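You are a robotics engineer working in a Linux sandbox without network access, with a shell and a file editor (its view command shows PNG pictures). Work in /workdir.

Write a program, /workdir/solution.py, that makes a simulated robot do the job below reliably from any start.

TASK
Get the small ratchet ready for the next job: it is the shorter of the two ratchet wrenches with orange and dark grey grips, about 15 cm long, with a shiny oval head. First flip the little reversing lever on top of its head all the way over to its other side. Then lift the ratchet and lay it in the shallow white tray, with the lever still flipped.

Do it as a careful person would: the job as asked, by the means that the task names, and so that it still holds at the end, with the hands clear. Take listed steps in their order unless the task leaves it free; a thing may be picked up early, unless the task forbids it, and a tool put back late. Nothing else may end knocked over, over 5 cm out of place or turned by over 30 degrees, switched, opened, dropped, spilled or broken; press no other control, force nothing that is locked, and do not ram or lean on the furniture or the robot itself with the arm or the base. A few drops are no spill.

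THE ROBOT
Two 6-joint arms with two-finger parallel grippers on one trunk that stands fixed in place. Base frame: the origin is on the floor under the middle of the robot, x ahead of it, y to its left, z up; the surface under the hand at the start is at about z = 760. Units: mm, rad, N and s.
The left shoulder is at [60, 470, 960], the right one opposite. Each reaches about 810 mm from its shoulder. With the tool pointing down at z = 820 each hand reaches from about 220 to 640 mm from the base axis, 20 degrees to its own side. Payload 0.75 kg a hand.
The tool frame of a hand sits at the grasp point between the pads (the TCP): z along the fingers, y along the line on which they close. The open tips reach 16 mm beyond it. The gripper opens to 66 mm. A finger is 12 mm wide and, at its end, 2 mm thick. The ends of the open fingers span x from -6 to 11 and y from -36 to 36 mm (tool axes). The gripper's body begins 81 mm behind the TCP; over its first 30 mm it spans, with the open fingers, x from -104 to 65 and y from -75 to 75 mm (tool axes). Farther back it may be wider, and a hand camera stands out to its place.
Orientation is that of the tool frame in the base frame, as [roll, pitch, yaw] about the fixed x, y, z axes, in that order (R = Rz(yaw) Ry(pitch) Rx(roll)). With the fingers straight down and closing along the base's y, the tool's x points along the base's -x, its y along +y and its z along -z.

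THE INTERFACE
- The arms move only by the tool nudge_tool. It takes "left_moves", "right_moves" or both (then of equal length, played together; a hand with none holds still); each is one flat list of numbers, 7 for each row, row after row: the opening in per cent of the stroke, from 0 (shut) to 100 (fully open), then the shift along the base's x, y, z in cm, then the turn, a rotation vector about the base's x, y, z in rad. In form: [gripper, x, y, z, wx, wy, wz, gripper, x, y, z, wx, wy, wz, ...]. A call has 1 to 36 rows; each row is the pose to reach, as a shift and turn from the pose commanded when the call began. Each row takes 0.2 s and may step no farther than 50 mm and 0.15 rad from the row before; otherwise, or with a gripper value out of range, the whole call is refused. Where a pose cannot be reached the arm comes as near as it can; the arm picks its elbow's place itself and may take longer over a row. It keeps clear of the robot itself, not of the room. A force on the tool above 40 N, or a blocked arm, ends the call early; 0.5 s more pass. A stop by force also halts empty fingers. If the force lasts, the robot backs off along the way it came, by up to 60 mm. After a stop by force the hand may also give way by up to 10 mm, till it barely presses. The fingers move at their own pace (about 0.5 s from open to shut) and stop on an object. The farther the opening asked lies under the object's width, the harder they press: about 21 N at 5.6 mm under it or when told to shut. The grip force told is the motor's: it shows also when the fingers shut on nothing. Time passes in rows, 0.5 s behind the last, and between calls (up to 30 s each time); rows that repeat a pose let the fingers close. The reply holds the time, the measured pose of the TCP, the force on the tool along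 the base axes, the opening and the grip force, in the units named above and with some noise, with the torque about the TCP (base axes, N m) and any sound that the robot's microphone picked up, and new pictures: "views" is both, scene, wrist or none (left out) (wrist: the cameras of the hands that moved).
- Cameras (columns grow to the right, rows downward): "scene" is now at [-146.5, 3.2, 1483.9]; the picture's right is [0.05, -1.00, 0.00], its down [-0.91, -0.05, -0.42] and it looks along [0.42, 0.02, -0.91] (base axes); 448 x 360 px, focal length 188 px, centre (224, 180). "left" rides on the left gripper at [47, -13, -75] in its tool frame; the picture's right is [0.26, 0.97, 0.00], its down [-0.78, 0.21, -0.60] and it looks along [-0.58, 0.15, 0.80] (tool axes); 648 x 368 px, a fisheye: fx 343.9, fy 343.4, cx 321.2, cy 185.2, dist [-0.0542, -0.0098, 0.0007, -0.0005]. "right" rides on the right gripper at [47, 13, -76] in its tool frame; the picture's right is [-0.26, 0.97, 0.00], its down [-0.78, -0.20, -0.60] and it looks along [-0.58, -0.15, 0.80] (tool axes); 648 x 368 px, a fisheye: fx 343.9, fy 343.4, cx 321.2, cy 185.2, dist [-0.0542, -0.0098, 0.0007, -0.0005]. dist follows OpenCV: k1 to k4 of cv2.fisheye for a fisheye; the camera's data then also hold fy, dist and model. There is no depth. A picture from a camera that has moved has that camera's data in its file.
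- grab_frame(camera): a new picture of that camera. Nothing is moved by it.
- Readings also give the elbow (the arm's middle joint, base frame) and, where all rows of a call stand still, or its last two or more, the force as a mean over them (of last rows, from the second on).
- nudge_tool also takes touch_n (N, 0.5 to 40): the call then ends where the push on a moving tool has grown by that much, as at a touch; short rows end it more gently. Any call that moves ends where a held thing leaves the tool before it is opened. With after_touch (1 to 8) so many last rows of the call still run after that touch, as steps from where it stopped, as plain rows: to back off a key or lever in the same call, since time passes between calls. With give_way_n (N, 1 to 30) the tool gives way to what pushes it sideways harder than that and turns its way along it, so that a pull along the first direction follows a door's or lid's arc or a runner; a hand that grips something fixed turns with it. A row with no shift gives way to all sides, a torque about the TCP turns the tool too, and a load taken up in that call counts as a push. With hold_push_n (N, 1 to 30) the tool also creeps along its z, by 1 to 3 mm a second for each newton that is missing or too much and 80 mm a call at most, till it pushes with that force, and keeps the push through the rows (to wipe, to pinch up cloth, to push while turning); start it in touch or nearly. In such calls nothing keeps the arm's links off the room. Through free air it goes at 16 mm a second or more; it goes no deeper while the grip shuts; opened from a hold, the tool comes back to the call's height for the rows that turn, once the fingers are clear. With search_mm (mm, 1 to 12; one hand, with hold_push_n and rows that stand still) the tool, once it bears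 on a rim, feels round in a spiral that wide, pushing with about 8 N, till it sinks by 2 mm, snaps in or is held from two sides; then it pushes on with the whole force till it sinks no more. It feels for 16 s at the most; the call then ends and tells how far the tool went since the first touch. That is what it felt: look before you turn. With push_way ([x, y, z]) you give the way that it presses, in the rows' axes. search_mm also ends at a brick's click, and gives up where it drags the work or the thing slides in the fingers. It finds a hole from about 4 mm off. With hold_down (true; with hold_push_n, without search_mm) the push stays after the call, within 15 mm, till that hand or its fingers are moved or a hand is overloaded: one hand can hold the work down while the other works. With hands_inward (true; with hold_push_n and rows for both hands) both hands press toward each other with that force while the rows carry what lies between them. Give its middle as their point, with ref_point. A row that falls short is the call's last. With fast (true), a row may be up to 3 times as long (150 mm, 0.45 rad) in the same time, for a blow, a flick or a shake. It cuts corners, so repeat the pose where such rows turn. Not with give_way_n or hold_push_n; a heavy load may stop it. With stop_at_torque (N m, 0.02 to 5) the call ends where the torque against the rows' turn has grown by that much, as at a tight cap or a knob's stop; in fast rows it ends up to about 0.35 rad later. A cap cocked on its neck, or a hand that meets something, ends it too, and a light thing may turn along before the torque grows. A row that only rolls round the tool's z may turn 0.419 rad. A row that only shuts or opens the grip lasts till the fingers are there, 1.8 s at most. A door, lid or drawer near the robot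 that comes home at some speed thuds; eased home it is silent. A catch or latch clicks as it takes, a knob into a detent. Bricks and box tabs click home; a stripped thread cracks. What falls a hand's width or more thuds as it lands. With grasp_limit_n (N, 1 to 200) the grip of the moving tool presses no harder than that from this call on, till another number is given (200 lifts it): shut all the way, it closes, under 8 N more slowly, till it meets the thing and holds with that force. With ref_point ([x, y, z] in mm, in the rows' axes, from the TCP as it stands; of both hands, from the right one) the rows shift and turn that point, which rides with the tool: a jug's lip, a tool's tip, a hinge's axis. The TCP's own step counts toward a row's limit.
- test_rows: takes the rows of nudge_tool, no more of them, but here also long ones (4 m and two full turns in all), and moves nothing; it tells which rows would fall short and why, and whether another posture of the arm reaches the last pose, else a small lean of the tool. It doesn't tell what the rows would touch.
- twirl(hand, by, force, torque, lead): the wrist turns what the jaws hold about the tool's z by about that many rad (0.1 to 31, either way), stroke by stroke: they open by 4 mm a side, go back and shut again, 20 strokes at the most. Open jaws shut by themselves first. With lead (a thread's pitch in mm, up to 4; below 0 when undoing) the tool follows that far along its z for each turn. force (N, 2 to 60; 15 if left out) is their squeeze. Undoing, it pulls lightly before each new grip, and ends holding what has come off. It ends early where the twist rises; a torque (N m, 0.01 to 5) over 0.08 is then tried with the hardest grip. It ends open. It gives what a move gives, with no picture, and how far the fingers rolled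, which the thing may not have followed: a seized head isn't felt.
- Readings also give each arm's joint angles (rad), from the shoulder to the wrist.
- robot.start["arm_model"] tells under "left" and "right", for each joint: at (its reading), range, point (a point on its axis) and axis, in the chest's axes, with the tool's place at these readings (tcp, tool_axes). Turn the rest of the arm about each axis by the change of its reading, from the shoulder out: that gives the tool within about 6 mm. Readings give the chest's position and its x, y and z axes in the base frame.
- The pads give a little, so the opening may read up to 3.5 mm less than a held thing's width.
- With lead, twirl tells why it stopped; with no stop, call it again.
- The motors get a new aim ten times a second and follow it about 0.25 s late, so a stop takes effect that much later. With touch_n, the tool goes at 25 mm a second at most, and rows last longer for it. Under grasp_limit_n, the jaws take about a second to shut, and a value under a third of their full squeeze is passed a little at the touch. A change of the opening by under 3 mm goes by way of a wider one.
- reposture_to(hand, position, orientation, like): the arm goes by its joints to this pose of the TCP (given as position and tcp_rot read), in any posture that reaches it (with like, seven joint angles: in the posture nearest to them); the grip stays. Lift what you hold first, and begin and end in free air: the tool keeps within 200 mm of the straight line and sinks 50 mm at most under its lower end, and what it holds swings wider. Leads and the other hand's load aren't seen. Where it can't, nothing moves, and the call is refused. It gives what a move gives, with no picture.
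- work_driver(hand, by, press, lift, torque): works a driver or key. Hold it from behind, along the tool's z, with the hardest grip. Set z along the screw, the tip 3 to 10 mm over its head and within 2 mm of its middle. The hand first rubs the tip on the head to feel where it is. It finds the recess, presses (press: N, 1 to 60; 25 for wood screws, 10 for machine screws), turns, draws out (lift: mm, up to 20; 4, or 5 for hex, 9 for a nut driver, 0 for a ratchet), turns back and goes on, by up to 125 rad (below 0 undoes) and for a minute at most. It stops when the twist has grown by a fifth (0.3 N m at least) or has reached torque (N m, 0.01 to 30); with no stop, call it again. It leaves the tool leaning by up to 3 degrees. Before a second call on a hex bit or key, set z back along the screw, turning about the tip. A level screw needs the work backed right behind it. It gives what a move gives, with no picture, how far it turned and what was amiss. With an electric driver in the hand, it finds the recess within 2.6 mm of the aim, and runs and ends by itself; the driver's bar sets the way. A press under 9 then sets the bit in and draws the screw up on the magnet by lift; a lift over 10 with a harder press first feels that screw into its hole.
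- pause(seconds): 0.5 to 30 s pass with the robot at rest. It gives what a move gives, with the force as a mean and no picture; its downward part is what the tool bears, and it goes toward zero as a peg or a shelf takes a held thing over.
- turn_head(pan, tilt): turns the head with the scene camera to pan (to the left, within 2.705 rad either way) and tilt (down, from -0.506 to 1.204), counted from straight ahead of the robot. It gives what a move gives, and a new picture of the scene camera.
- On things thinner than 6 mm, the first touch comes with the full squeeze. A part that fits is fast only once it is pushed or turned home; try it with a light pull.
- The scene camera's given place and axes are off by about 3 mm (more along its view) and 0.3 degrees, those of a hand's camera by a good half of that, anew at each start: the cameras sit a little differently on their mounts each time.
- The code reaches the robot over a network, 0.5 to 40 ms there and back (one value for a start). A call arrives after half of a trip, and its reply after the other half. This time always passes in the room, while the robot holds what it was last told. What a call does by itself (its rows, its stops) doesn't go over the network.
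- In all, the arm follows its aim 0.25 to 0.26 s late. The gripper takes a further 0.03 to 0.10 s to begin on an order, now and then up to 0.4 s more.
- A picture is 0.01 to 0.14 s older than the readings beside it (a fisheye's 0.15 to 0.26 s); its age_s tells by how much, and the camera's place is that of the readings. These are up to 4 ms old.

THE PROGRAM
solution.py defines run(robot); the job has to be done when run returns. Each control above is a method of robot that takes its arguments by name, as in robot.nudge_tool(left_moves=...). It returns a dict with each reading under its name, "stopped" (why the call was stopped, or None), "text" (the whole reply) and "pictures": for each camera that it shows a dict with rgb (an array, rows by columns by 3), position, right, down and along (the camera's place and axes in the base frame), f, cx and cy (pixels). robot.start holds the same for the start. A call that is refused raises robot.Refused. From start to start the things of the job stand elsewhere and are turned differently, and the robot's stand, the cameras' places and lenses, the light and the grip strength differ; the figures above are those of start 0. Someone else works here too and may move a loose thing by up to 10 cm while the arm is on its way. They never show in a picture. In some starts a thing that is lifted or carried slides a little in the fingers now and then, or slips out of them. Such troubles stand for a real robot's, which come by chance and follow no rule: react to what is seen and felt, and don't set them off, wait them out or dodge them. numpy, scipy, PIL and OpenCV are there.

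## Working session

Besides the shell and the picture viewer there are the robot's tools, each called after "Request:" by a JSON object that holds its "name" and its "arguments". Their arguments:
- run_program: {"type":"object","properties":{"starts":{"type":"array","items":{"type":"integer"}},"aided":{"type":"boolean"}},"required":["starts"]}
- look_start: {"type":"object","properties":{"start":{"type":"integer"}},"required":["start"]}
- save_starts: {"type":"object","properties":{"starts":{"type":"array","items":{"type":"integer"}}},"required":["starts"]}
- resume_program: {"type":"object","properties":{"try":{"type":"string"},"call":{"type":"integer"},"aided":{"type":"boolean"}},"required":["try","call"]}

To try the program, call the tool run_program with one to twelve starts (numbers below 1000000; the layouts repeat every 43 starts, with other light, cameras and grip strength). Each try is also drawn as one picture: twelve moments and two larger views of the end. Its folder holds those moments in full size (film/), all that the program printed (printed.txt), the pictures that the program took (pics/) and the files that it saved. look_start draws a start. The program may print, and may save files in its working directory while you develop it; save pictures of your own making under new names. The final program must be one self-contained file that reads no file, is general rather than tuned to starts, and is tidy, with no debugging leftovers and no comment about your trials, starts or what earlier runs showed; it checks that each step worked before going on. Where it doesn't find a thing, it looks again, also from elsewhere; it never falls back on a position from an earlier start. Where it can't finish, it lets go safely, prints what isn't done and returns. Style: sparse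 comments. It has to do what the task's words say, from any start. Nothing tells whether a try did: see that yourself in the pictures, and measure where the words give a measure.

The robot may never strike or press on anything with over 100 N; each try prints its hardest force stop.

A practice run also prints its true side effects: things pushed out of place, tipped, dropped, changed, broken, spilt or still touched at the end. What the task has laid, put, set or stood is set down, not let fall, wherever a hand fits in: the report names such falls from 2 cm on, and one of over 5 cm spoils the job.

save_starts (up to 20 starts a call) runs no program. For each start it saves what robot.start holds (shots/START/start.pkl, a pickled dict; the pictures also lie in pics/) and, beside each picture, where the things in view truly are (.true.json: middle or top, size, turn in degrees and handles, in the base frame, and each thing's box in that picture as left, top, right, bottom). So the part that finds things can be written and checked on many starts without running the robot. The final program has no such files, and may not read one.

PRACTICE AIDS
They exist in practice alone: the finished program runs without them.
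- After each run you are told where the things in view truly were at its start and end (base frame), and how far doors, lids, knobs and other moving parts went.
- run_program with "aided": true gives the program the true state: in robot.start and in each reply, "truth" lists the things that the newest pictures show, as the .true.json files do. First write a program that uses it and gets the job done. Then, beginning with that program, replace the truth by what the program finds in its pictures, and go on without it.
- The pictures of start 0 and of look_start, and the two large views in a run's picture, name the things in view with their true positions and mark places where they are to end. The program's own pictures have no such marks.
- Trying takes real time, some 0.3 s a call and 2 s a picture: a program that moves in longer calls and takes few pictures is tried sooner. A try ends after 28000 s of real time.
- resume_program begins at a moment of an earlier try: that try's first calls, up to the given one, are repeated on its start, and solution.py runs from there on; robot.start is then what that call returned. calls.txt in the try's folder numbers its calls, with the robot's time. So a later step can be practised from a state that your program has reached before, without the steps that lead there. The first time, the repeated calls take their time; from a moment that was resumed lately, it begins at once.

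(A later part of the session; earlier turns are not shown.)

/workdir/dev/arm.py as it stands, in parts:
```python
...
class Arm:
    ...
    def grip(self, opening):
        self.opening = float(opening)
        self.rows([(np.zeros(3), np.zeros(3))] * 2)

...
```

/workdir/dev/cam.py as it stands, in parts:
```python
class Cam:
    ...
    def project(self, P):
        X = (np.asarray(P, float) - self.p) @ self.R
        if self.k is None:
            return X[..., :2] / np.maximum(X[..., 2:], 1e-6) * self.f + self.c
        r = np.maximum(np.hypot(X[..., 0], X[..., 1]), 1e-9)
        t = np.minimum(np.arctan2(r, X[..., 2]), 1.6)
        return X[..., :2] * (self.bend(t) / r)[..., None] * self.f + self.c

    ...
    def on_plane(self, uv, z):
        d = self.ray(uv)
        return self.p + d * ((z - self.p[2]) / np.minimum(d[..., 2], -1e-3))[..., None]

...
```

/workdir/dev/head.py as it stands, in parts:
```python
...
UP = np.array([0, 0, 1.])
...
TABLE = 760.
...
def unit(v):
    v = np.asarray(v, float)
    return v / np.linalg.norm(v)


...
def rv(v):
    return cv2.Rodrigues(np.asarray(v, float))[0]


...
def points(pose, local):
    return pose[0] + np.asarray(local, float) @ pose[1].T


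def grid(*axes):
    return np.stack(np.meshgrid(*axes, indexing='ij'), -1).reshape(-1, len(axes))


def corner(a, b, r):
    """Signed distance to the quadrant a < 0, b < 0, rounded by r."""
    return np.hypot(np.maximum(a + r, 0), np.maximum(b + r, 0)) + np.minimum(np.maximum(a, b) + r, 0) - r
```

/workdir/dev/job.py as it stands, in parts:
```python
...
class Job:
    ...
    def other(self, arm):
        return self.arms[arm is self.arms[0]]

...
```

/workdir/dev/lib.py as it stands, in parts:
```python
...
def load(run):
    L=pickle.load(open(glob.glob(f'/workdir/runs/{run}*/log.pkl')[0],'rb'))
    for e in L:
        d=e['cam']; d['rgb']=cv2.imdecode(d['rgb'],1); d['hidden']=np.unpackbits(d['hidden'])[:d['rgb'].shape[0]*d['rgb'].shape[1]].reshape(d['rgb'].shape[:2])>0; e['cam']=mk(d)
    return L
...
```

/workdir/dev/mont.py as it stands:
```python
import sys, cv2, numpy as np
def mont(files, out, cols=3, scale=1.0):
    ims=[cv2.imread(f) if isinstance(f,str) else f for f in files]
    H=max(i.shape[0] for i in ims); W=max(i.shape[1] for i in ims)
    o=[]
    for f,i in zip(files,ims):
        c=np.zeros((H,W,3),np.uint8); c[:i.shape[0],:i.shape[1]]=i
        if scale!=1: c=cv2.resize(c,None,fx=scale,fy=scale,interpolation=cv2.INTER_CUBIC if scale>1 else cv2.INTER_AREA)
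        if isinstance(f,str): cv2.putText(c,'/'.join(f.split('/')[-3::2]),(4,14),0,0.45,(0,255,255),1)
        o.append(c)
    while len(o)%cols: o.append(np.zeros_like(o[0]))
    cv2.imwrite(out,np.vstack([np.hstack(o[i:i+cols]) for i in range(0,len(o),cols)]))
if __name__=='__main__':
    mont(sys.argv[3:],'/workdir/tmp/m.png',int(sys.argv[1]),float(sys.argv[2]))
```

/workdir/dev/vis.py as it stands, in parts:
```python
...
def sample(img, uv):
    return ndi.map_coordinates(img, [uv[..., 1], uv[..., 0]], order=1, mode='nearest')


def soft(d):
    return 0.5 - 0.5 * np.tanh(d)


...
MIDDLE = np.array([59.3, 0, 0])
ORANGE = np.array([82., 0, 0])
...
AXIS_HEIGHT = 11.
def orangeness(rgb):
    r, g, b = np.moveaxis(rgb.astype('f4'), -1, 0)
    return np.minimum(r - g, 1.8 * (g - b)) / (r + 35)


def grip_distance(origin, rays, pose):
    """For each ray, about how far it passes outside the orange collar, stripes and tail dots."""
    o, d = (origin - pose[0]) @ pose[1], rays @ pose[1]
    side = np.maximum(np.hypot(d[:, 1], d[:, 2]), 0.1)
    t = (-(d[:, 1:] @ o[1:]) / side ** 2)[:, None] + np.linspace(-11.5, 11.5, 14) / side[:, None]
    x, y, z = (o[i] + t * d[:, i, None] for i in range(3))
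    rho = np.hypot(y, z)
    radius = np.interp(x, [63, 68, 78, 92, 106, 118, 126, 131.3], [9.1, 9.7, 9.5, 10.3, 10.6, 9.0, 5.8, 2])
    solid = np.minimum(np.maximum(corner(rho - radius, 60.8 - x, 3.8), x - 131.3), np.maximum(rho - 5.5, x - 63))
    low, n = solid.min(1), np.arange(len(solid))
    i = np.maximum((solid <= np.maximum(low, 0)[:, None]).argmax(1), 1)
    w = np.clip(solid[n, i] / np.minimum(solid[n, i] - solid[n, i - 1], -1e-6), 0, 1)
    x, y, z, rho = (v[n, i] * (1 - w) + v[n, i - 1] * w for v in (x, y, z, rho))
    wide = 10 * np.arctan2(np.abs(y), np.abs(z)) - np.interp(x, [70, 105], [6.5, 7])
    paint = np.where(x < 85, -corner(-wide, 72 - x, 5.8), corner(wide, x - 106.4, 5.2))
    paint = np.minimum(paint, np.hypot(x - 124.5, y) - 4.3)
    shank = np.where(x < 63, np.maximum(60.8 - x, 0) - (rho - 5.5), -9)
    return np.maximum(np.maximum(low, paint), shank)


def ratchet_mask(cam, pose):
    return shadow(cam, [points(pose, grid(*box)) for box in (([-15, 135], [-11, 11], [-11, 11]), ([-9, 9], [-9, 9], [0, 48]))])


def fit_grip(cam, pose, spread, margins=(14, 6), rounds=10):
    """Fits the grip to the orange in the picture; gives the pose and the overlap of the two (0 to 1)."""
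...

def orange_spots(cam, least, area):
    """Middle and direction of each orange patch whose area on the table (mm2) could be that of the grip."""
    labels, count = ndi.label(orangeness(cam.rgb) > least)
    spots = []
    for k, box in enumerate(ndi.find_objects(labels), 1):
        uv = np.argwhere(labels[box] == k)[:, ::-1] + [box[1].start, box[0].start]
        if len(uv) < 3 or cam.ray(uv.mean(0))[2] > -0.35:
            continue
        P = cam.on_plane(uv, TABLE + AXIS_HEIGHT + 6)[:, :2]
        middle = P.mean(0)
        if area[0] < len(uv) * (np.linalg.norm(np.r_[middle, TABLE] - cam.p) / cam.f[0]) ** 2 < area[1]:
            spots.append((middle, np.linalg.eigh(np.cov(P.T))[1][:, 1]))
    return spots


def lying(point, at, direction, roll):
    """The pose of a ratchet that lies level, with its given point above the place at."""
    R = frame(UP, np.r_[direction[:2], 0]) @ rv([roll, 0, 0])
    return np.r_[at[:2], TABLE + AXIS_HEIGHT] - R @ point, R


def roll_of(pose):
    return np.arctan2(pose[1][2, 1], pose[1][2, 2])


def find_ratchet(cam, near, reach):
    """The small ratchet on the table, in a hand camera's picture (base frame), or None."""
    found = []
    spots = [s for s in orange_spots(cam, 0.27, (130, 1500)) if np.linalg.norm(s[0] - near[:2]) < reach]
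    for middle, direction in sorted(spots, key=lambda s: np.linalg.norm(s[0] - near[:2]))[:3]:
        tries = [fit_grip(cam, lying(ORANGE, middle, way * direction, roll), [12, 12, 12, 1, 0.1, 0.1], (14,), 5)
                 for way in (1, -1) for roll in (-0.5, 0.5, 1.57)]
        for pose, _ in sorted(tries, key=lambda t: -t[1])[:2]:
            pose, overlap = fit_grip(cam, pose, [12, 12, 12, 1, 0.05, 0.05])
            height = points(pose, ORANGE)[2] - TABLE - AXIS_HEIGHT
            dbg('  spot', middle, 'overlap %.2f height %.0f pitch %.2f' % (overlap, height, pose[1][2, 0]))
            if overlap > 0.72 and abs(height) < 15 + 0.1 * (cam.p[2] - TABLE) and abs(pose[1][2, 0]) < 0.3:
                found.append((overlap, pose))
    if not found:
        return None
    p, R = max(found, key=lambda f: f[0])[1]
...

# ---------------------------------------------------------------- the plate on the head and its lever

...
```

```bash
cd /workdir/dev; python3 - <<'E'
s=open('vis.py').read()
a=s.index("def grip_distance("); b=s.index("def ratchet_mask(")
s=s[:a]+'''def grip_radius(x):
    return np.interp(x, [63, 68, 78, 92, 106, 118, 126, 131.3], [9.1, 9.7, 9.5, 10.3, 10.6, 9.0, 5.8, 2])


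def grip_paint(x, y, z):
    """Signed distance along the grip's surface to its orange collar, stripes and tail dots."""
    wide = 10 * np.arctan2(np.abs(y), np.abs(z)) - np.interp(x, [70, 105], [6.5, 7])
    paint = np.where(x < 85, -corner(-wide, 72 - x, 5.8), corner(wide, x - 106.4, 5.2))
    return np.minimum(paint, np.hypot(x - 124.5, y) - 4.3)


def grip_distance(origin, rays, pose):
    """For each ray, about how far it passes outside the orange."""
    o, d = (origin - pose[0]) @ pose[1], rays @ pose[1]
    side = np.maximum(np.hypot(d[:, 1], d[:, 2]), 0.1)
    t = (-(d[:, 1:] @ o[1:]) / side ** 2)[:, None] + np.linspace(-11.5, 11.5, 14) / side[:, None]
    x, y, z = (o[i] + t * d[:, i, None] for i in range(3))
    rho = np.hypot(y, z)
    solid = np.minimum(np.maximum(corner(rho - grip_radius(x), 60.8 - x, 3.8), x - 131.3), np.maximum(rho - 5.5, x - 63))
    low, n = solid.min(1), np.arange(len(solid))
    i = np.maximum((solid <= np.maximum(low, 0)[:, None]).argmax(1), 1)
    w = np.clip(solid[n, i] / np.minimum(solid[n, i] - solid[n, i - 1], -1e-6), 0, 1)
    x, y, z, rho = (v[n, i] * (1 - w) + v[n, i - 1] * w for v in (x, y, z, rho))
    shank = np.where(x < 63, np.maximum(60.8 - x, 0) - (rho - 5.5), -9)
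    return np.maximum(np.maximum(low, grip_paint(x, y, z)), shank)


'''+s[b:]
a=s.index("def orange_spots("); b=s.index("# ---------------------------------------------------------------- the plate")
s=s[:a]+'''def orange_spots(cam, least, area):
    """The middles of the orange patches whose area on the table (mm2) could be that of the grip."""
    labels, _ = ndi.label(orangeness(cam.rgb) > least, np.ones((3, 3)))
    spots = []
    for k, box in enumerate(ndi.find_objects(labels), 1):
        uv = np.argwhere(labels[box] == k)[:, ::-1] + [box[1].start, box[0].start]
        middle = cam.on_plane(uv.mean(0), TABLE + AXIS_HEIGHT + 6)
        if area[0] < len(uv) * (np.linalg.norm(middle - cam.p) / cam.f[0]) ** 2 < area[1] and len(uv) > 2:
            spots.append(middle)
    return spots


def roll_of(pose):
    return np.arctan2(pose[1][2, 1], pose[1][2, 2])


def guess_poses(cam, spot):
    """The four likeliest poses, each with another heading, of a lying ratchet whose orange shows at the spot."""
    x, a = grid(np.arange(62, 130, 3), np.arange(20) * np.pi / 10).T
    normal = np.column_stack([0 * x, np.sin(a), np.cos(a)])
    P = normal * grip_radius(x)[:, None] + x[:, None] * [1, 0, 0]
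    painted, view = grip_paint(*P.T) < 0, unit(cam.p - spot)
    orange = np.clip(orangeness(cam.rgb) / 0.3, 0, 1)
    dark = soft((cam.rgb.max(2) - 90.) / 25) * (1 - orange)
    options = []
    for yaw, roll, slide in grid(np.arange(36) * np.pi / 18, np.arange(8) * np.pi / 8, [0, 8]):
        R = rv(UP * yaw) @ rv([roll, 0, 0])
        facing = np.maximum(normal @ (view @ R), 0) + 1e-6
        p = spot - R @ (np.average(P, 0, facing * painted) - [slide, 0, 0])
        p += view * (TABLE + AXIS_HEIGHT - p[2]) / view[2]
        uv = cam.project(points((p, R), P))
        score = np.average(sample(orange, uv), 0, facing * painted) + np.average(
            0.4 * sample(dark, uv) - sample(orange, uv), 0, facing * ~painted)
        options.append((score, (p, R)))
    best = []
    for _, pose in sorted(options, key=lambda o: -o[0]):
        if len(best) < 4 and all(pose[1][:, 0] @ other[1][:, 0] < 0.97 for other in best):
            best.append(pose)
    return best


def find_ratchet(cam, near, reach):
    """The small ratchet on the table, in a hand camera's picture, or None. Other orange tools fit worse or too high."""
    spots = [s for s in orange_spots(cam, 0.27, (110, 1600)) if np.linalg.norm((s - near)[:2]) < reach]
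    found = []
    for spot in sorted(spots, key=lambda s: np.linalg.norm(s - near))[:3]:
        tries = [fit_grip(cam, pose, [12, 12, 12, 1, 0.1, 0.2], (14,), 5) for pose in guess_poses(cam, spot)]
        for pose, _ in sorted(tries, key=lambda t: -t[1])[:2]:
            pose, overlap = fit_grip(cam, pose, [12, 12, 12, 1, 0.05, 0.1])
            height = points(pose, ORANGE)[2] - TABLE - AXIS_HEIGHT
            dbg('  spot', spot, 'overlap %.2f height %.0f pitch %.2f' % (overlap, height, pose[1][2, 0]))
            if overlap > 0.72 and abs(height) < 15 + 0.1 * (cam.p[2] - TABLE) and abs(pose[1][2, 0]) < 0.35:
                found.append((overlap, pose))
        if any(overlap > 0.85 for overlap, _ in found):
            break
    if not found:
        return None
    p, R = max(found, key=lambda f: f[0])[1]
    # The grip looks alike from both faces. The socket rests pointing up or, lying on its side, a little downward.
    if R[2, 2] < -0.5 or 0 < R[2, 2] < 0.5:
        R = R * [1, -1, -1]
    return p, R


'''+s[b:]
open('vis.py','w').write(s)
E
cat > t9.py <<'E'
exec(open('lib.py').read())
def dbg(*a): print('   ',*a)
for r in ('016','017'):
  for e in load(r):
    if e['side'] and e['held'] is None and (e['n']<35 or e['n']>100):
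        t0=time.time(); p=find_ratchet(e['cam'],np.array([380,0,771]),180); print(e['n'],p and (points(p,MIDDLE),np.degrees(roll_of(p)),p[1][:,0]),time.time()-t0)
E
python3 t9.py
```

```text
      spot [354.89  65.39 777.  ] overlap 0.87 height 3 pitch -0.00
      spot [354.89  65.39 777.  ] overlap 0.87 height 1 pitch -0.06
5 (array([375.91,  68.25, 774.16]), np.float64(-19.878374359827987), array([-1.  , -0.04, -0.  ])) 0.5386710166931152
      spot [364.09  69.89 777.  ] overlap 0.92 height -4 pitch -0.00
      spot [364.09  69.89 777.  ] overlap 0.76 height -20 pitch -0.02
7 (array([391.01,  72.99, 766.59]), np.float64(-23.46034866493156), array([-1.  , -0.01, -0.  ])) 0.5634069442749023
      spot [367.78  72.73 777.  ] overlap 0.95 height -0 pitch -0.00
      spot [367.78  72.73 777.  ] overlap 0.95 height -1 pitch -0.02
10 (array([392.62,  75.8 , 770.66]), np.float64(-28.506978485163046), array([-1.  , -0.01, -0.  ])) 0.4480247497558594
      spot [317.6  -34.53 777.  ] overlap 0.89 height 1 pitch -0.03
      spot [317.6  -34.53 777.  ] overlap 0.90 height -2 pitch -0.09
27 (array([315.42, -12.02, 770.77]), np.float64(-18.188275095881476), array([ 0.09, -0.99, -0.09])) 0.5998320579528809
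      spot [319.97 -32.38 777.  ] overlap 0.93 height -4 pitch -0.04
      spot [319.97 -32.38 777.  ] overlap 0.94 height -6 pitch -0.07
29 (array([316.36,  -4.98, 766.38]), np.float64(-25.202154561583477), array([ 0.07, -1.  , -0.07])) 0.5657167434692383
      spot [320.36 -30.34 777.  ] overlap 0.97 height -2 pitch -0.05
      spot [320.36 -30.34 777.  ] overlap 0.97 height -1 pitch -0.02
32 (array([316.67,  -6.61, 770.53]), np.float64(-28.229900539260797), array([ 0.06, -1.  , -0.02])) 0.5798382759094238
      spot [ 436.12 -134.73  777.  ] overlap 0.87 height -2 pitch -0.12
      spot [ 436.12 -134.73  777.  ] overlap 0.83 height 3 pitch -0.13
102 (array([ 444.86, -117.87,  771.83]), np.float64(-107.54901100224035), array([-0.27, -0.95, -0.12])) 0.7330949306488037
      spot [354.89  65.39 777.  ] overlap 0.87 height 3 pitch -0.00
      spot [354.89  65.39 777.  ] overlap 0.87 height 1 pitch -0.06
5 (array([375.91,  68.25, 774.16]), np.float64(-19.878374359827987), array([-1.  , -0.04, -0.  ])) 0.5183017253875732
      spot [364.09  69.89 777.  ] overlap 0.92 height -4 pitch -0.00
      spot [364.09  69.89 777.  ] overlap 0.76 height -20 pitch -0.02
7 (array([391.01,  72.99, 766.59]), np.float64(-23.46034866493156), array([-1.  , -0.01, -0.  ])) 0.5408847332000732
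      spot [367.78  72.73 777.  ] overlap 0.95 height -0 pitch -0.00
      spot [367.78  72.73 777.  ] overlap 0.95 height -1 pitch -0.02
10 (array([392.62,  75.8 , 770.66]), np.float64(-28.506978485163046), array([-1.  , -0.01, -0.  ])) 0.4434831142425537
      spot [317.6  -34.53 777.  ] overlap 0.89 height 1 pitch -0.03
      spot [317.6  -34.53 777.  ] overlap 0.90 height -2 pitch -0.09
27 (array([315.42, -12.02, 770.77]), np.float64(-18.188275095881476), array([ 0.09, -0.99, -0.09])) 0.5604052543640137
      spot [319.97 -32.38 777.  ] overlap 0.93 height -4 pitch -0.04
      spot [319.97 -32.38 777.  ] overlap 0.94 height -6 pitch -0.07
29 (array([316.36,  -4.98, 766.38]), np.float64(-25.202154561583477), array([ 0.07, -1.  , -0.07])) 0.5324935913085938
      spot [320.36 -30.34 777.  ] overlap 0.97 height -2 pitch -0.05
      spot [320.36 -30.34 777.  ] overlap 0.97 height -1 pitch -0.02
32 (array([316.67,  -6.61, 770.53]), np.float64(-28.229900539260797), array([ 0.06, -1.  , -0.02])) 0.5366227626800537
      spot [ 433.71 -141.92  777.  ] overlap 0.95 height -0 pitch -0.06
      spot [ 433.71 -141.92  777.  ] overlap 0.94 height 3 pitch 0.01
106 (array([ 435.96, -119.38,  772.17]), np.float64(-35.411108990338896), array([-0.22, -0.97, -0.06])) 0.49512290954589844
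```

```bash
cd /workdir/dev; cat build.sh; echo ------; cat head.py; echo ------; cat kinc.py; echo ------; cat cam.py
```

```text
cd /workdir/dev; (cat head.py kinc.py cam.py vis.py arm.py job.py; echo; echo "RESUME = ${1:-None}"; cat dev.py $2) > ../solution.py; python3 -c "import ast;ast.parse(open('/workdir/solution.py').read())"
------
"""Flips the small ratchet's reversing lever and lays the ratchet in the white tray.

The ratchet lies on its lever, so one hand holds it up while a fingertip of the other pushes the lever over.
The arms' readings are coarse, so every close move is aimed with the moving hand's own camera.
A pose is a pair (position, rotation matrix); lengths are in mm.
"""
import copy

import cv2
import numpy as np
from scipy import ndimage as ndi
from scipy.spatial.transform import Rotation as Rot

UP = np.array([0, 0, 1.])
STROKE = 66.
TABLE = 760.
RIM = TABLE + 22


class Trouble(Exception):
    pass


# ---------------------------------------------------------------- geometry

def unit(v):
    v = np.asarray(v, float)
    return v / np.linalg.norm(v)


def level(v):
    return unit([v[0], v[1], 0])


def rv(v):
    return cv2.Rodrigues(np.asarray(v, float))[0]


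def logr(R):
    return Rot.from_matrix(R).as_rotvec()


def frame(z, x):
    z = unit(z)
    x = unit(x - np.dot(x, z) * z)
    return np.column_stack([x, np.cross(z, x), z])


def join(a, b):
    return a[0] + a[1] @ b[0], a[1] @ b[1]


def inverse(a):
    return -a[1].T @ a[0], a[1].T


def points(pose, local):
    return pose[0] + np.asarray(local, float) @ pose[1].T


def grid(*axes):
    return np.stack(np.meshgrid(*axes, indexing='ij'), -1).reshape(-1, len(axes))


def corner(a, b, r):
    """Signed distance to the quadrant a < 0, b < 0, rounded by r."""
    return np.hypot(np.maximum(a + r, 0), np.maximum(b + r, 0)) + np.minimum(np.maximum(a, b) + r, 0) - r


------
class Kin:
    """Kinematics of one arm: waist, shoulder, elbow and three wrist joints that meet in a point."""
    USED = [0, 1, 3, 4, 5, 6]

    def __init__(self, start, side):
        model = start['arm_model'][side]
        C, c = np.array(start['chest axes']).T, np.array(start['chest position'])
        self.at = np.array(model['at'])[self.USED]
        self.lo, self.hi = np.array(model['range'])[self.USED].T
        self.point = np.array(model['point'])[self.USED] @ C.T + c
        self.axis = np.array([unit(C @ model['axis'][i]) for i in self.USED])
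        self.tool = C @ model['tcp'] + c, Rot.from_matrix(C @ np.array(model['tool_axes']).T).as_matrix()
        tcp, _, pts, axes = self.chain(np.zeros(6))
        self.shoulder, self.way = pts[1], np.sign(axes[0, 2])
        upper = pts[2] - pts[1]
        self.upper, self.crook = np.linalg.norm(upper), np.arctan2(upper[0], upper[2])
        self.fore, self.hand = np.linalg.norm(pts[4] - pts[2]), np.linalg.norm(tcp - pts[4])

    def chain(self, q):
        link, pts, axes = (np.zeros(3), np.eye(3)), [], []
        for point, axis, angle in zip(self.point, self.axis, q - self.at):
            pts.append(points(link, point))
            axes.append(link[1] @ axis)
            R = rv(axis * angle)
            link = join(link, (point - R @ point, R))
        return *join(link, self.tool), np.array(pts), np.array(axes)

    def fk(self, q):
        return self.chain(q)[:2]

    def jacobian(self, q):
        p, _, pts, axes = self.chain(q)
        return np.vstack([np.cross(axes, p - pts).T, axes.T])

    def wrist(self, pose):
        return pose[0] - self.hand * pose[1][:, 2] - self.shoulder

    def spare(self, pose):
        """How much farther the arm could stretch."""
        return self.upper + self.fore - np.linalg.norm(self.wrist(pose))

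    def ik(self, pose):
        w, a, b = self.wrist(pose), self.upper, self.fore
        waist = np.arctan2(w[1], w[0])
        bend = np.arccos(np.clip((w @ w - a * a - b * b) / (2 * a * b), -1, 1))
        slope = np.arctan2(np.hypot(w[0], w[1]), w[2]) - np.arctan2(b * np.sin(bend), a + b * np.cos(bend))
        M = (rv(UP * waist) @ rv([0, slope + bend, 0])).T @ pose[1]
        wrist = np.arctan2(M[1, 2], M[0, 2]), np.arccos(np.clip(M[2, 2], -1, 1)), np.arctan2(M[2, 1], -M[2, 0])
        return np.array([waist, slope - self.crook, bend + self.crook, *wrist]) * [self.way, 1, 1, self.way, 1, self.way]

    def ease(self, pose):
        """The least margin (about in rad) to a joint's stop, a straight wrist or full stretch."""
        q = self.ik(pose)
        return min((q - self.lo).min(), (self.hi - q).min(), q[4] - 0.25, self.spare(pose) / 80)


------
class Cam:
    """A picture with its camera: position p and axes R (right, down, along) in some frame."""

    def __init__(self, pic):
        self.rgb = np.ascontiguousarray(pic['rgb'][:, :, :3])
        self.p = np.array(pic['position'], float)
        self.R = Rot.from_matrix(np.column_stack([pic['right'], pic['down'], pic['along']])).as_matrix()
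        self.f = np.array([pic['f'], pic.get('fy', pic['f'])], float)
        self.c = np.array([pic['cx'], pic['cy']], float)
        self.k = np.array(pic['dist'], float) if pic.get('model') == 'fisheye' else None
        self.hidden = np.zeros(self.rgb.shape[:2], bool)

    def bend(self, t):
        s = t * t
        return t * (1 + s * (self.k[0] + s * (self.k[1] + s * (self.k[2] + s * self.k[3]))))

    def project(self, P):
        X = (np.asarray(P, float) - self.p) @ self.R
        if self.k is None:
            return X[..., :2] / np.maximum(X[..., 2:], 1e-6) * self.f + self.c
        r = np.maximum(np.hypot(X[..., 0], X[..., 1]), 1e-9)
        t = np.minimum(np.arctan2(r, X[..., 2]), 1.6)
        return X[..., :2] * (self.bend(t) / r)[..., None] * self.f + self.c

    def ray(self, uv):
        m = (np.asarray(uv, float) - self.c) / self.f
        r = np.maximum(np.hypot(m[..., 0], m[..., 1]), 1e-9)
        if self.k is None:
            t = np.arctan(r)
        else:
            t = r.copy()
            for _ in range(8):
                t = np.minimum(t + r - self.bend(t), 1.6)
        return np.concatenate([m * (np.sin(t) / r)[..., None], np.cos(t)[..., None]], -1) @ self.R.T

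    def on_plane(self, uv, z):
        d = self.ray(uv)
        return self.p + d * ((z - self.p[2]) / np.minimum(d[..., 2], -1e-3))[..., None]

    def within(self, p, R):
        """The same picture with the camera's place given in the frame (p, R)."""
        c = copy.copy(self)
        c.p, c.R = R.T @ (self.p - p), R.T @ self.R
        return c
```

```bash
cd /workdir/dev; cat vis.py
```

```text
# ---------------------------------------------------------------- fitting tools

def sample(img, uv):
    return ndi.map_coordinates(img, [uv[..., 1], uv[..., 0]], order=1, mode='nearest')


def soft(d):
    return 0.5 - 0.5 * np.tanh(d)


def tame(r, scale):
    return r / (1 + (r / scale) ** 2) ** 0.25


def fit_pose(residual, pose, about, spread, prior=None, rounds=12):
    """Damped Gauss-Newton on a pose; spread says how far it may lie from the prior, in the prior's axes."""
    prior = prior or pose
    about, steps = np.array(about, float), np.array([0.15, 0.15, 0.15, 0.015, 0.008, 0.008])

    def moved(pose, d):
        R = pose[1] @ rv(d[3:])
        return pose[0] + pose[1] @ (about + d[:3]) - R @ about, R

    def cost(pose):
        p, R = join(inverse(prior), pose)
        return np.r_[residual(pose), np.r_[p + R @ about - about, logr(R)] / spread]

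    r, damp = cost(pose), 1e-3
    for _ in range(rounds):
        J = np.array([cost(moved(pose, e)) - cost(moved(pose, -e)) for e in np.diag(steps)]).T / 2
        H = J.T @ J
        for _ in range(6):
            d = -np.linalg.solve(H + damp * np.diag(np.diag(H) + 1e-9), J.T @ r)
            trial = moved(pose, d * steps)
            r1 = cost(trial)
            if r1 @ r1 < r @ r:
                pose, r, damp = trial, r1, damp / 4
                break
            damp *= 8
        else:
            break
        if np.abs(d).max() < 0.15:
            break
    return pose


# ---------------------------------------------------------------- the hand's own fingers

# Tool frame, with y counted outward from the finger's inner face.
TIP = np.array([8.5, 0, 16])
FINGER_EDGES = np.array([[[8.5, 0.1, 16], [-1.5, 0.1, 16]],
                         [[-1.5, 0.1, 16], [-14.3, 3.6, -20]],
                         [[8.5, 1.3, 16], [10.8, 9.4, 1.3]]])
FINGER_HULLS = ([[10, -1, 17], [10, 3, 17], [-3, -1, 17], [-32, -1, -55], [17, -1, -30], [17, 30, -30], [-32, 35, -55]],
                [[22, -1, -26], [22, 32, -26], [26, -1, -50], [26, 36, -50], [-20, -1, -60], [-20, 40, -60]])


def shadow(cam, hulls):
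    """The pixels that these convex bodies cover."""
    mask = np.zeros(cam.rgb.shape[:2], 'u1')
    for P in hulls:
        uv = cam.project((P[:, None] + P[None]).reshape(-1, 3) / 2)
        cv2.fillConvexPoly(mask, cv2.convexHull(np.round(uv).astype('i4')), 1)
    return mask > 0


def finger_mask(cam, width):
    return shadow(cam, [(np.array(hull) + [0, width / 2, 0]) * [1, side, 1] for hull in FINGER_HULLS for side in (-1, 1)])


def finger_score(cam, width, shifts, blur):
    """How well the fingers' outline fits the picture, for each shift of the camera on its mount."""
    gy, gx = np.gradient(np.sqrt(cv2.GaussianBlur(cam.rgb.astype('f4').mean(2), (0, 0), blur) + 5))
    t = np.linspace(0.15, 0.85, 10)[:, None]
    scores = []
    for side in (-1, 1):
        for k, (a, b) in enumerate(FINGER_EDGES):
            if k < 2 and width / 2 - side * cam.p[1] < 6:
                continue
            P = (a + t * (b - a) + [0, width / 2, 0]) * [1, side, 1]
            uv = cam.project(P)
            n = np.gradient(uv, axis=0)[:, ::-1] * [1, -1]
            n /= np.linalg.norm(n, axis=1)[:, None]
            n *= np.sign(((uv - cam.project([3, side * (width / 2 + 3), 5])) * n).sum())
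            U = uv + np.tensordot(shifts, np.array([cam.project(P - e) - uv for e in np.eye(3)]), 1)
            slope = (sample(gx, U) * n[:, 0] + sample(gy, U) * n[:, 1]) * blur
            scores.append(np.log1p(np.maximum(slope, 0) / 0.15).mean(1))
    return np.mean(scores, 0)


def mount_shift(views):
    """Where the camera truly sits on its mount, from views (camera in the tool frame, opening) of the fingers."""
    best = np.zeros(3)
    for reach, step, blur in ((6, 0.5, 1.5), (1, 0.125, 0.8)):
        s = np.arange(-reach, reach + 0.01, step)
        shifts = best + grid(s, s, s * 1.5) @ views[0][0].R.T
        score = np.mean([finger_score(cam, width, shifts, blur) for cam, width in views], 0)
        best = shifts[np.argmax(score - 0.001 * (shifts ** 2).sum(1))]
    return best


# ---------------------------------------------------------------- the ratchet

# Ratchet frame: origin in the middle of the head, x toward the tail, z toward the socket; the lever is on -z.
SHANK = np.array([45., 0, 0])
MIDDLE = np.array([59.3, 0, 0])
ORANGE = np.array([82., 0, 0])
PIVOT = np.array([14.2, 0, -5.65])
SPINE = np.linspace([-12.7, 0, 0], [131.3, 0, 0], 7)
THROW = np.radians(25)
AXIS_HEIGHT = 11.


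def orangeness(rgb):
    r, g, b = np.moveaxis(rgb.astype('f4'), -1, 0)
    return np.minimum(r - g, 1.8 * (g - b)) / (r + 35)


def grip_radius(x):
    return np.interp(x, [63, 68, 78, 92, 106, 118, 126, 131.3], [9.1, 9.7, 9.5, 10.3, 10.6, 9.0, 5.8, 2])


def grip_paint(x, y, z):
    """Signed distance along the grip's surface to its orange collar, stripes and tail dots."""
    wide = 10 * np.arctan2(np.abs(y), np.abs(z)) - np.interp(x, [70, 105], [6.5, 7])
    paint = np.where(x < 85, -corner(-wide, 72 - x, 5.8), corner(wide, x - 106.4, 5.2))
    return np.minimum(paint, np.hypot(x - 124.5, y) - 4.3)


def grip_distance(origin, rays, pose):
    """For each ray, about how far it passes outside the orange."""
    o, d = (origin - pose[0]) @ pose[1], rays @ pose[1]
    side = np.maximum(np.hypot(d[:, 1], d[:, 2]), 0.1)
    t = (-(d[:, 1:] @ o[1:]) / side ** 2)[:, None] + np.linspace(-11.5, 11.5, 14) / side[:, None]
    x, y, z = (o[i] + t * d[:, i, None] for i in range(3))
    rho = np.hypot(y, z)
    solid = np.minimum(np.maximum(corner(rho - grip_radius(x), 60.8 - x, 3.8), x - 131.3), np.maximum(rho - 5.5, x - 63))
    low, n = solid.min(1), np.arange(len(solid))
    i = np.maximum((solid <= np.maximum(low, 0)[:, None]).argmax(1), 1)
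    w = np.clip(solid[n, i] / np.minimum(solid[n, i] - solid[n, i - 1], -1e-6), 0, 1)
    x, y, z, rho = (v[n, i] * (1 - w) + v[n, i - 1] * w for v in (x, y, z, rho))
    shank = np.where(x < 63, np.maximum(60.8 - x, 0) - (rho - 5.5), -9)
    return np.maximum(np.maximum(low, grip_paint(x, y, z)), shank)


def ratchet_mask(cam, pose):
    return shadow(cam, [points(pose, grid(*box)) for box in (([-15, 135], [-11, 11], [-11, 11]), ([-9, 9], [-9, 9], [0, 48]))])


def fit_grip(cam, pose, spread, margins=(14, 6), rounds=10):
    """Fits the grip to the orange in the picture; gives the pose and the overlap of the two (0 to 1)."""
    prior, size, orange = pose, cam.rgb.shape[1::-1], orangeness(cam.rgb)
    for margin in margins:
        box = cam.project(points(pose, grid([50, 80, 105, 135], [-11 - margin, 11 + margin], [-11, 11])))
        lo, hi = (np.clip(v, 0, size).astype(int) for v in (box.min(0) - 8, box.max(0) + 8))
        if (hi - lo).min() < 4:
            return pose, 0.
        stride = max(1, int(np.sqrt(np.prod(hi - lo) / (1200 if margin > 8 else 3500))))
        uv = grid(np.arange(lo[0], hi[0], stride), np.arange(lo[1], hi[1], stride))
        uv = uv[~cam.hidden[uv[:, 1], uv[:, 0]]]
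        rays = cam.ray(uv)
        near = grip_distance(cam.p, rays, pose) < margin
        if near.sum() < 30:
            return pose, 0.
        rays, seen = rays[near], orange[uv[near, 1], uv[near, 0]]
        seen = np.clip((seen / max(np.percentile(seen, 95), 0.33) - 0.25) / 0.45, 0, 1)
        pixel = np.linalg.norm(points(pose, ORANGE) - cam.p) / cam.f[0]
        blur = 2. if margin > 8 else pixel * stride ** 0.5
        pose = fit_pose(lambda at: tame(soft(grip_distance(cam.p, rays, at) / blur) - seen, 0.4),
                        pose, ORANGE, spread, prior, rounds)
    drawn = grip_distance(cam.p, rays, pose) < 0
    return pose, (drawn & (seen > 0.5)).sum() / max((drawn | (seen > 0.5)).sum(), 40)


def orange_spots(cam, least, area):
    """The middles of the orange patches whose area on the table (mm2) could be that of the grip."""
    labels, _ = ndi.label(orangeness(cam.rgb) > least, np.ones((3, 3)))
    spots = []
    for k, box in enumerate(ndi.find_objects(labels), 1):
        uv = np.argwhere(labels[box] == k)[:, ::-1] + [box[1].start, box[0].start]
        middle = cam.on_plane(uv.mean(0), TABLE + AXIS_HEIGHT + 6)
        if area[0] < len(uv) * (np.linalg.norm(middle - cam.p) / cam.f[0]) ** 2 < area[1] and len(uv) > 2:
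            spots.append(middle)
    return spots


def roll_of(pose):
    return np.arctan2(pose[1][2, 1], pose[1][2, 2])


def guess_poses(cam, spot):
    """The four likeliest poses, each with another heading, of a lying ratchet whose orange shows at the spot."""
    x, a = grid(np.arange(62, 130, 3), np.arange(20) * np.pi / 10).T
    normal = np.column_stack([0 * x, np.sin(a), np.cos(a)])
    P = normal * grip_radius(x)[:, None] + x[:, None] * [1, 0, 0]
    painted, view = grip_paint(*P.T) < 0, unit(cam.p - spot)
    orange = np.clip(orangeness(cam.rgb) / 0.3, 0, 1)
    dark = soft((cam.rgb.max(2) - 90.) / 25) * (1 - orange)
    options = []
    for yaw, roll, slide in grid(np.arange(36) * np.pi / 18, np.arange(8) * np.pi / 8, [0, 8]):
        R = rv(UP * yaw) @ rv([roll, 0, 0])
        facing = np.maximum(normal @ (view @ R), 0) + 1e-6
        p = spot - R @ (np.average(P, 0, facing * painted) - [slide, 0, 0])
        p += view * (TABLE + AXIS_HEIGHT - p[2]) / view[2]
        uv = cam.project(points((p, R), P))
        score = np.average(sample(orange, uv), 0, facing * painted) + np.average(
            0.4 * sample(dark, uv) - sample(orange, uv), 0, facing * ~painted)
        options.append((score, (p, R)))
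    best = []
    for _, pose in sorted(options, key=lambda o: -o[0]):
        if len(best) < 4 and all(pose[1][:, 0] @ other[1][:, 0] < 0.97 for other in best):
            best.append(pose)
    return best


def find_ratchet(cam, near, reach):
    """The small ratchet on the table, in a hand camera's picture, or None. Other orange tools fit worse or too high."""
    spots = [s for s in orange_spots(cam, 0.27, (110, 1600)) if np.linalg.norm((s - near)[:2]) < reach]
    found = []
    for spot in sorted(spots, key=lambda s: np.linalg.norm(s - near))[:3]:
        tries = [fit_grip(cam, pose, [12, 12, 12, 1, 0.1, 0.2], (14,), 5) for pose in guess_poses(cam, spot)]
        for pose, _ in sorted(tries, key=lambda t: -t[1])[:2]:
            pose, overlap = fit_grip(cam, pose, [12, 12, 12, 1, 0.05, 0.1])
            height = points(pose, ORANGE)[2] - TABLE - AXIS_HEIGHT
            dbg('  spot', spot, 'overlap %.2f height %.0f pitch %.2f' % (overlap, height, pose[1][2, 0]))
            if overlap > 0.72 and abs(height) < 15 + 0.1 * (cam.p[2] - TABLE) and abs(pose[1][2, 0]) < 0.35:
                found.append((overlap, pose))
        if any(overlap > 0.85 for overlap, _ in found):
            break
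    if not found:
        return None
    p, R = max(found, key=lambda f: f[0])[1]
    # The grip looks alike from both faces. The socket rests pointing up or, lying on its side, a little downward.
    if R[2, 2] < -0.5 or 0 < R[2, 2] < 0.5:
        R = R * [1, -1, -1]
    return p, R


# ---------------------------------------------------------------- the plate on the head and its lever

def plate_marks(x, y, blur=0.5):
    """Darkness of the ring round the release button, the two screw holes and the lever's hub."""
    return (soft((np.abs(np.hypot(x, y) - 5.73) - 0.67) / blur) + soft((np.hypot(x - 9.24, np.abs(y) - 6.79) - 1.29) / blur)
            + soft((np.hypot(x - PIVOT[0], y) - 2.98) / blur))


def plate_used(x, y):
    """The part of the plate that neither button nor lever hides from a camera beyond the head."""
    ring, hub = np.hypot(x, y), np.hypot(x - PIVOT[0], y)
    return (((ring > np.where(x < -1, 4.5, 5.7)) & (ring < 8.2)) | (np.hypot(x - 9.24, np.abs(y) - 6.79) < 2.5)
            | ((hub > 2.2) & (hub < 4.7) & (x < 13.5)))


def log_grey(cam):
    return np.log(cam.rgb.astype('f4').mean(2) + 15)


def search_plate(cam, pose, reach):
    """The best place, distance and turn for the plate's marks near the given pose."""
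    mm = 0.4
    s = np.arange(-reach - 20, reach + 20, mm)
    P = points(pose, np.stack([*np.meshgrid(s + 4, s), np.full((len(s), len(s)), PIVOT[2])], -1))
    flat = sample(log_grey(cam), cam.project(P))
    flat = (flat - cv2.GaussianBlur(flat, (0, 0), 3 / mm)).astype('f4')
    u, v = np.meshgrid(np.arange(-40, 41) * mm, np.arange(-30, 31) * mm)
    best, sizes = (-1,), 4 if reach > 12 else 2
    for size in 1.05 ** np.arange(-sizes, sizes + 1):
        for turn in np.arange(1 - sizes, sizes) * 0.08:
            x, y = (u * np.cos(turn) + v * np.sin(turn)) / size + 4, (v * np.cos(turn) - u * np.sin(turn)) / size
            used, marks = plate_used(x, y).astype('f4'), plate_marks(x, y, 0.6)
            marks = ((marks[used > 0].mean() - marks) * used).astype('f4')
            fit, mean, square = (cv2.matchTemplate(a, b, cv2.TM_CCORR) for a, b in ((flat, marks), (flat, used), (flat ** 2, used)))
            match = fit / np.linalg.norm(marks) / np.sqrt(np.maximum(square - mean ** 2 / used.sum(), 0) + 1)
            j, i = np.unravel_index(match.argmax(), match.shape)
            best = max(best, (match[j, i], size, turn, j, i))
    _, size, turn, j, i = best
    R = pose[1] @ rv([0, 0, turn])
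    return cam.p + (P[j + 30, i + 40] - cam.p) / size - R @ [4, 0, PIVOT[2]], R


def find_plate(cam, pose, reach):
    """The ratchet's pose from the marks on its plate, and their correlation with the picture."""
    xy = grid(np.arange(-8.5, 15, 0.35), np.arange(-9.5, 9.51, 0.35))
    x, y = xy[plate_used(*xy.T)].T
    P = np.column_stack([x, y, np.full(len(x), PIVOT[2])])
    shade = np.linalg.qr(np.column_stack([x ** 0, x, y, x * x, x * y, y * y]))[0]
    marks, grey = plate_marks(x, y), log_grey(cam)
    marks -= shade @ (shade.T @ marks)

    def seen(at):
        v = sample(grey, cam.project(points(at, P)))
        v -= shade @ (shade.T @ v)
        return -v * (np.linalg.norm(marks) / (np.linalg.norm(v) + 1e-6))

    pose = fit_pose(lambda at: tame(seen(at) - marks, 0.3), search_plate(cam, pose, reach), [9, 0, PIVOT[2]],
                    [20, 20, 20, 0.1, 0.1, 0.1])
    return pose, seen(pose) @ marks / (marks @ marks)


def lever_side(cam, pose):
    """Above 0 if the lever points to the ratchet's +y side, below 0 for the other; from the blade's edges."""
    grey, energy = log_grey(cam), []
    along, across = grid(np.arange(4, 7.1, 0.5), np.arange(-1.8, 1.81, 0.3)).T
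    for side in (-1, 1):
        blade = np.column_stack([along, across, np.full(len(along), -4.5)]) @ rv([0, 0, side * THROW]).T
        profile = sample(grey, cam.project(points(pose, PIVOT + blade))).reshape(7, -1).mean(0)
        energy.append(np.abs(np.diff(profile)).sum())
    return np.log(energy[1] / energy[0])


# ---------------------------------------------------------------- the tray

def paleness(cam):
    """How much each pixel looks like the white tray."""
    rgb = cv2.GaussianBlur(cam.rgb.astype('f4'), (0, 0), 0.7 if cam.k is None else 2.5)
    r, g, b = np.moveaxis(rgb, -1, 0)
    tint = np.maximum(np.abs((2 * g - r - b) / (r + g + b + 1) - 0.01), (r - b) / (r + g + b + 1) - 0.07)
    return soft((tint - 0.085) / 0.025) * soft((62 - rgb.mean(2)) / 12)


def tray_distance(origin, rays, pose):
    o, d = (origin - pose[0]) @ pose[1], rays @ pose[1]
    far = []
    for z, half in ((0, (95, 55)), (-11, (92, 52)), (-21, (89, 49))):
        xy = o[:2] + d[:, :2] * ((z - o[2]) / np.minimum(d[:, 2], -0.05))[:, None]
        far.append(corner(*(np.abs(xy) - half).T, 10))
    return np.min(far, 0)


def find_tray(cam, near, reach):
    """The pose of the tray's rim (x along its length) in a picture in the base frame, or None."""
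    mm, pale, known = 3., paleness(cam), ~cam.hidden
    s = np.arange(-reach - 135, reach + 136, mm)
    P = np.stack([*np.meshgrid(near[0] + s, near[1] + s), np.full((len(s), len(s)), RIM)], -1)
    uv = cam.project(P).astype('f4')
    weight = cv2.remap(known.astype('f4'), uv, None, cv2.INTER_LINEAR)
    flat = (2 * cv2.remap(pale, uv, None, cv2.INTER_LINEAR) - 1) * weight
    u, v = np.meshgrid(*[np.arange(-45, 46) * mm] * 2)
    best = (-9,)
    for yaw in np.arange(0, np.pi, np.pi / 45):
        c, n = np.cos(yaw), np.sin(yaw)
        d = corner(np.abs(c * u + n * v) - 95, np.abs(c * v - n * u) - 55, 10)
        bands = [(b / b.sum()).astype('f4') for b in (d < -2, (d > 4) & (d < 22))]
        inner, outer = (cv2.matchTemplate(flat, b, cv2.TM_CCORR) / (cv2.matchTemplate(weight, b, cv2.TM_CCORR) + 0.05)
                        for b in bands)
        j, i = np.unravel_index((inner - outer).argmax(), inner.shape)
        best = max(best, (inner[j, i] - outer[j, i], yaw, j, i))
    match, yaw, j, i = best
    dbg('tray match %.2f' % match)
    if match < 1.1:
        return None
    pose = prior = P[j + 45, i + 45], rv([0, 0, yaw])
    uv = grid(*(np.arange(0, n, 1 if cam.k is None else 4) for n in pale.shape[::-1]))
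    uv = uv[known[uv[:, 1], uv[:, 0]]]
    rays, seen = cam.ray(uv), pale[uv[:, 1], uv[:, 0]]
    spread = [20, 20, 0.2, 0.001, 0.001, 0.2] if cam.k is None else [10, 10, 4, 0.015, 0.015, 0.1]
    for margin, blur in ((25, 5), (12, 2.5)):
        band = np.abs(tray_distance(cam.p, rays, pose)) < margin
        pose = fit_pose(lambda at: tame(soft(tray_distance(cam.p, rays[band], at) / blur) - seen[band], 0.3),
                        pose, np.zeros(3), spread, prior)
    return pose


def table_edge(cam):
    """How far ahead of the robot the green cloth begins."""
    x, y = np.arange(100, 500, 3.), np.arange(-400, 401, 10.)
    uv = cam.project(grid(x, y, [TABLE]))
    r, g, b = (sample(c.astype('f4'), uv).reshape(len(x), -1) for c in np.moveaxis(cam.rgb, -1, 0))
    green = ndi.uniform_filter((2 * g - r - b) / (r + g + b + 60), (3, 5)) > 0.09
    return np.median(x[green.argmax(0)][green.any(0)]) if green.any() else x[-1]
```

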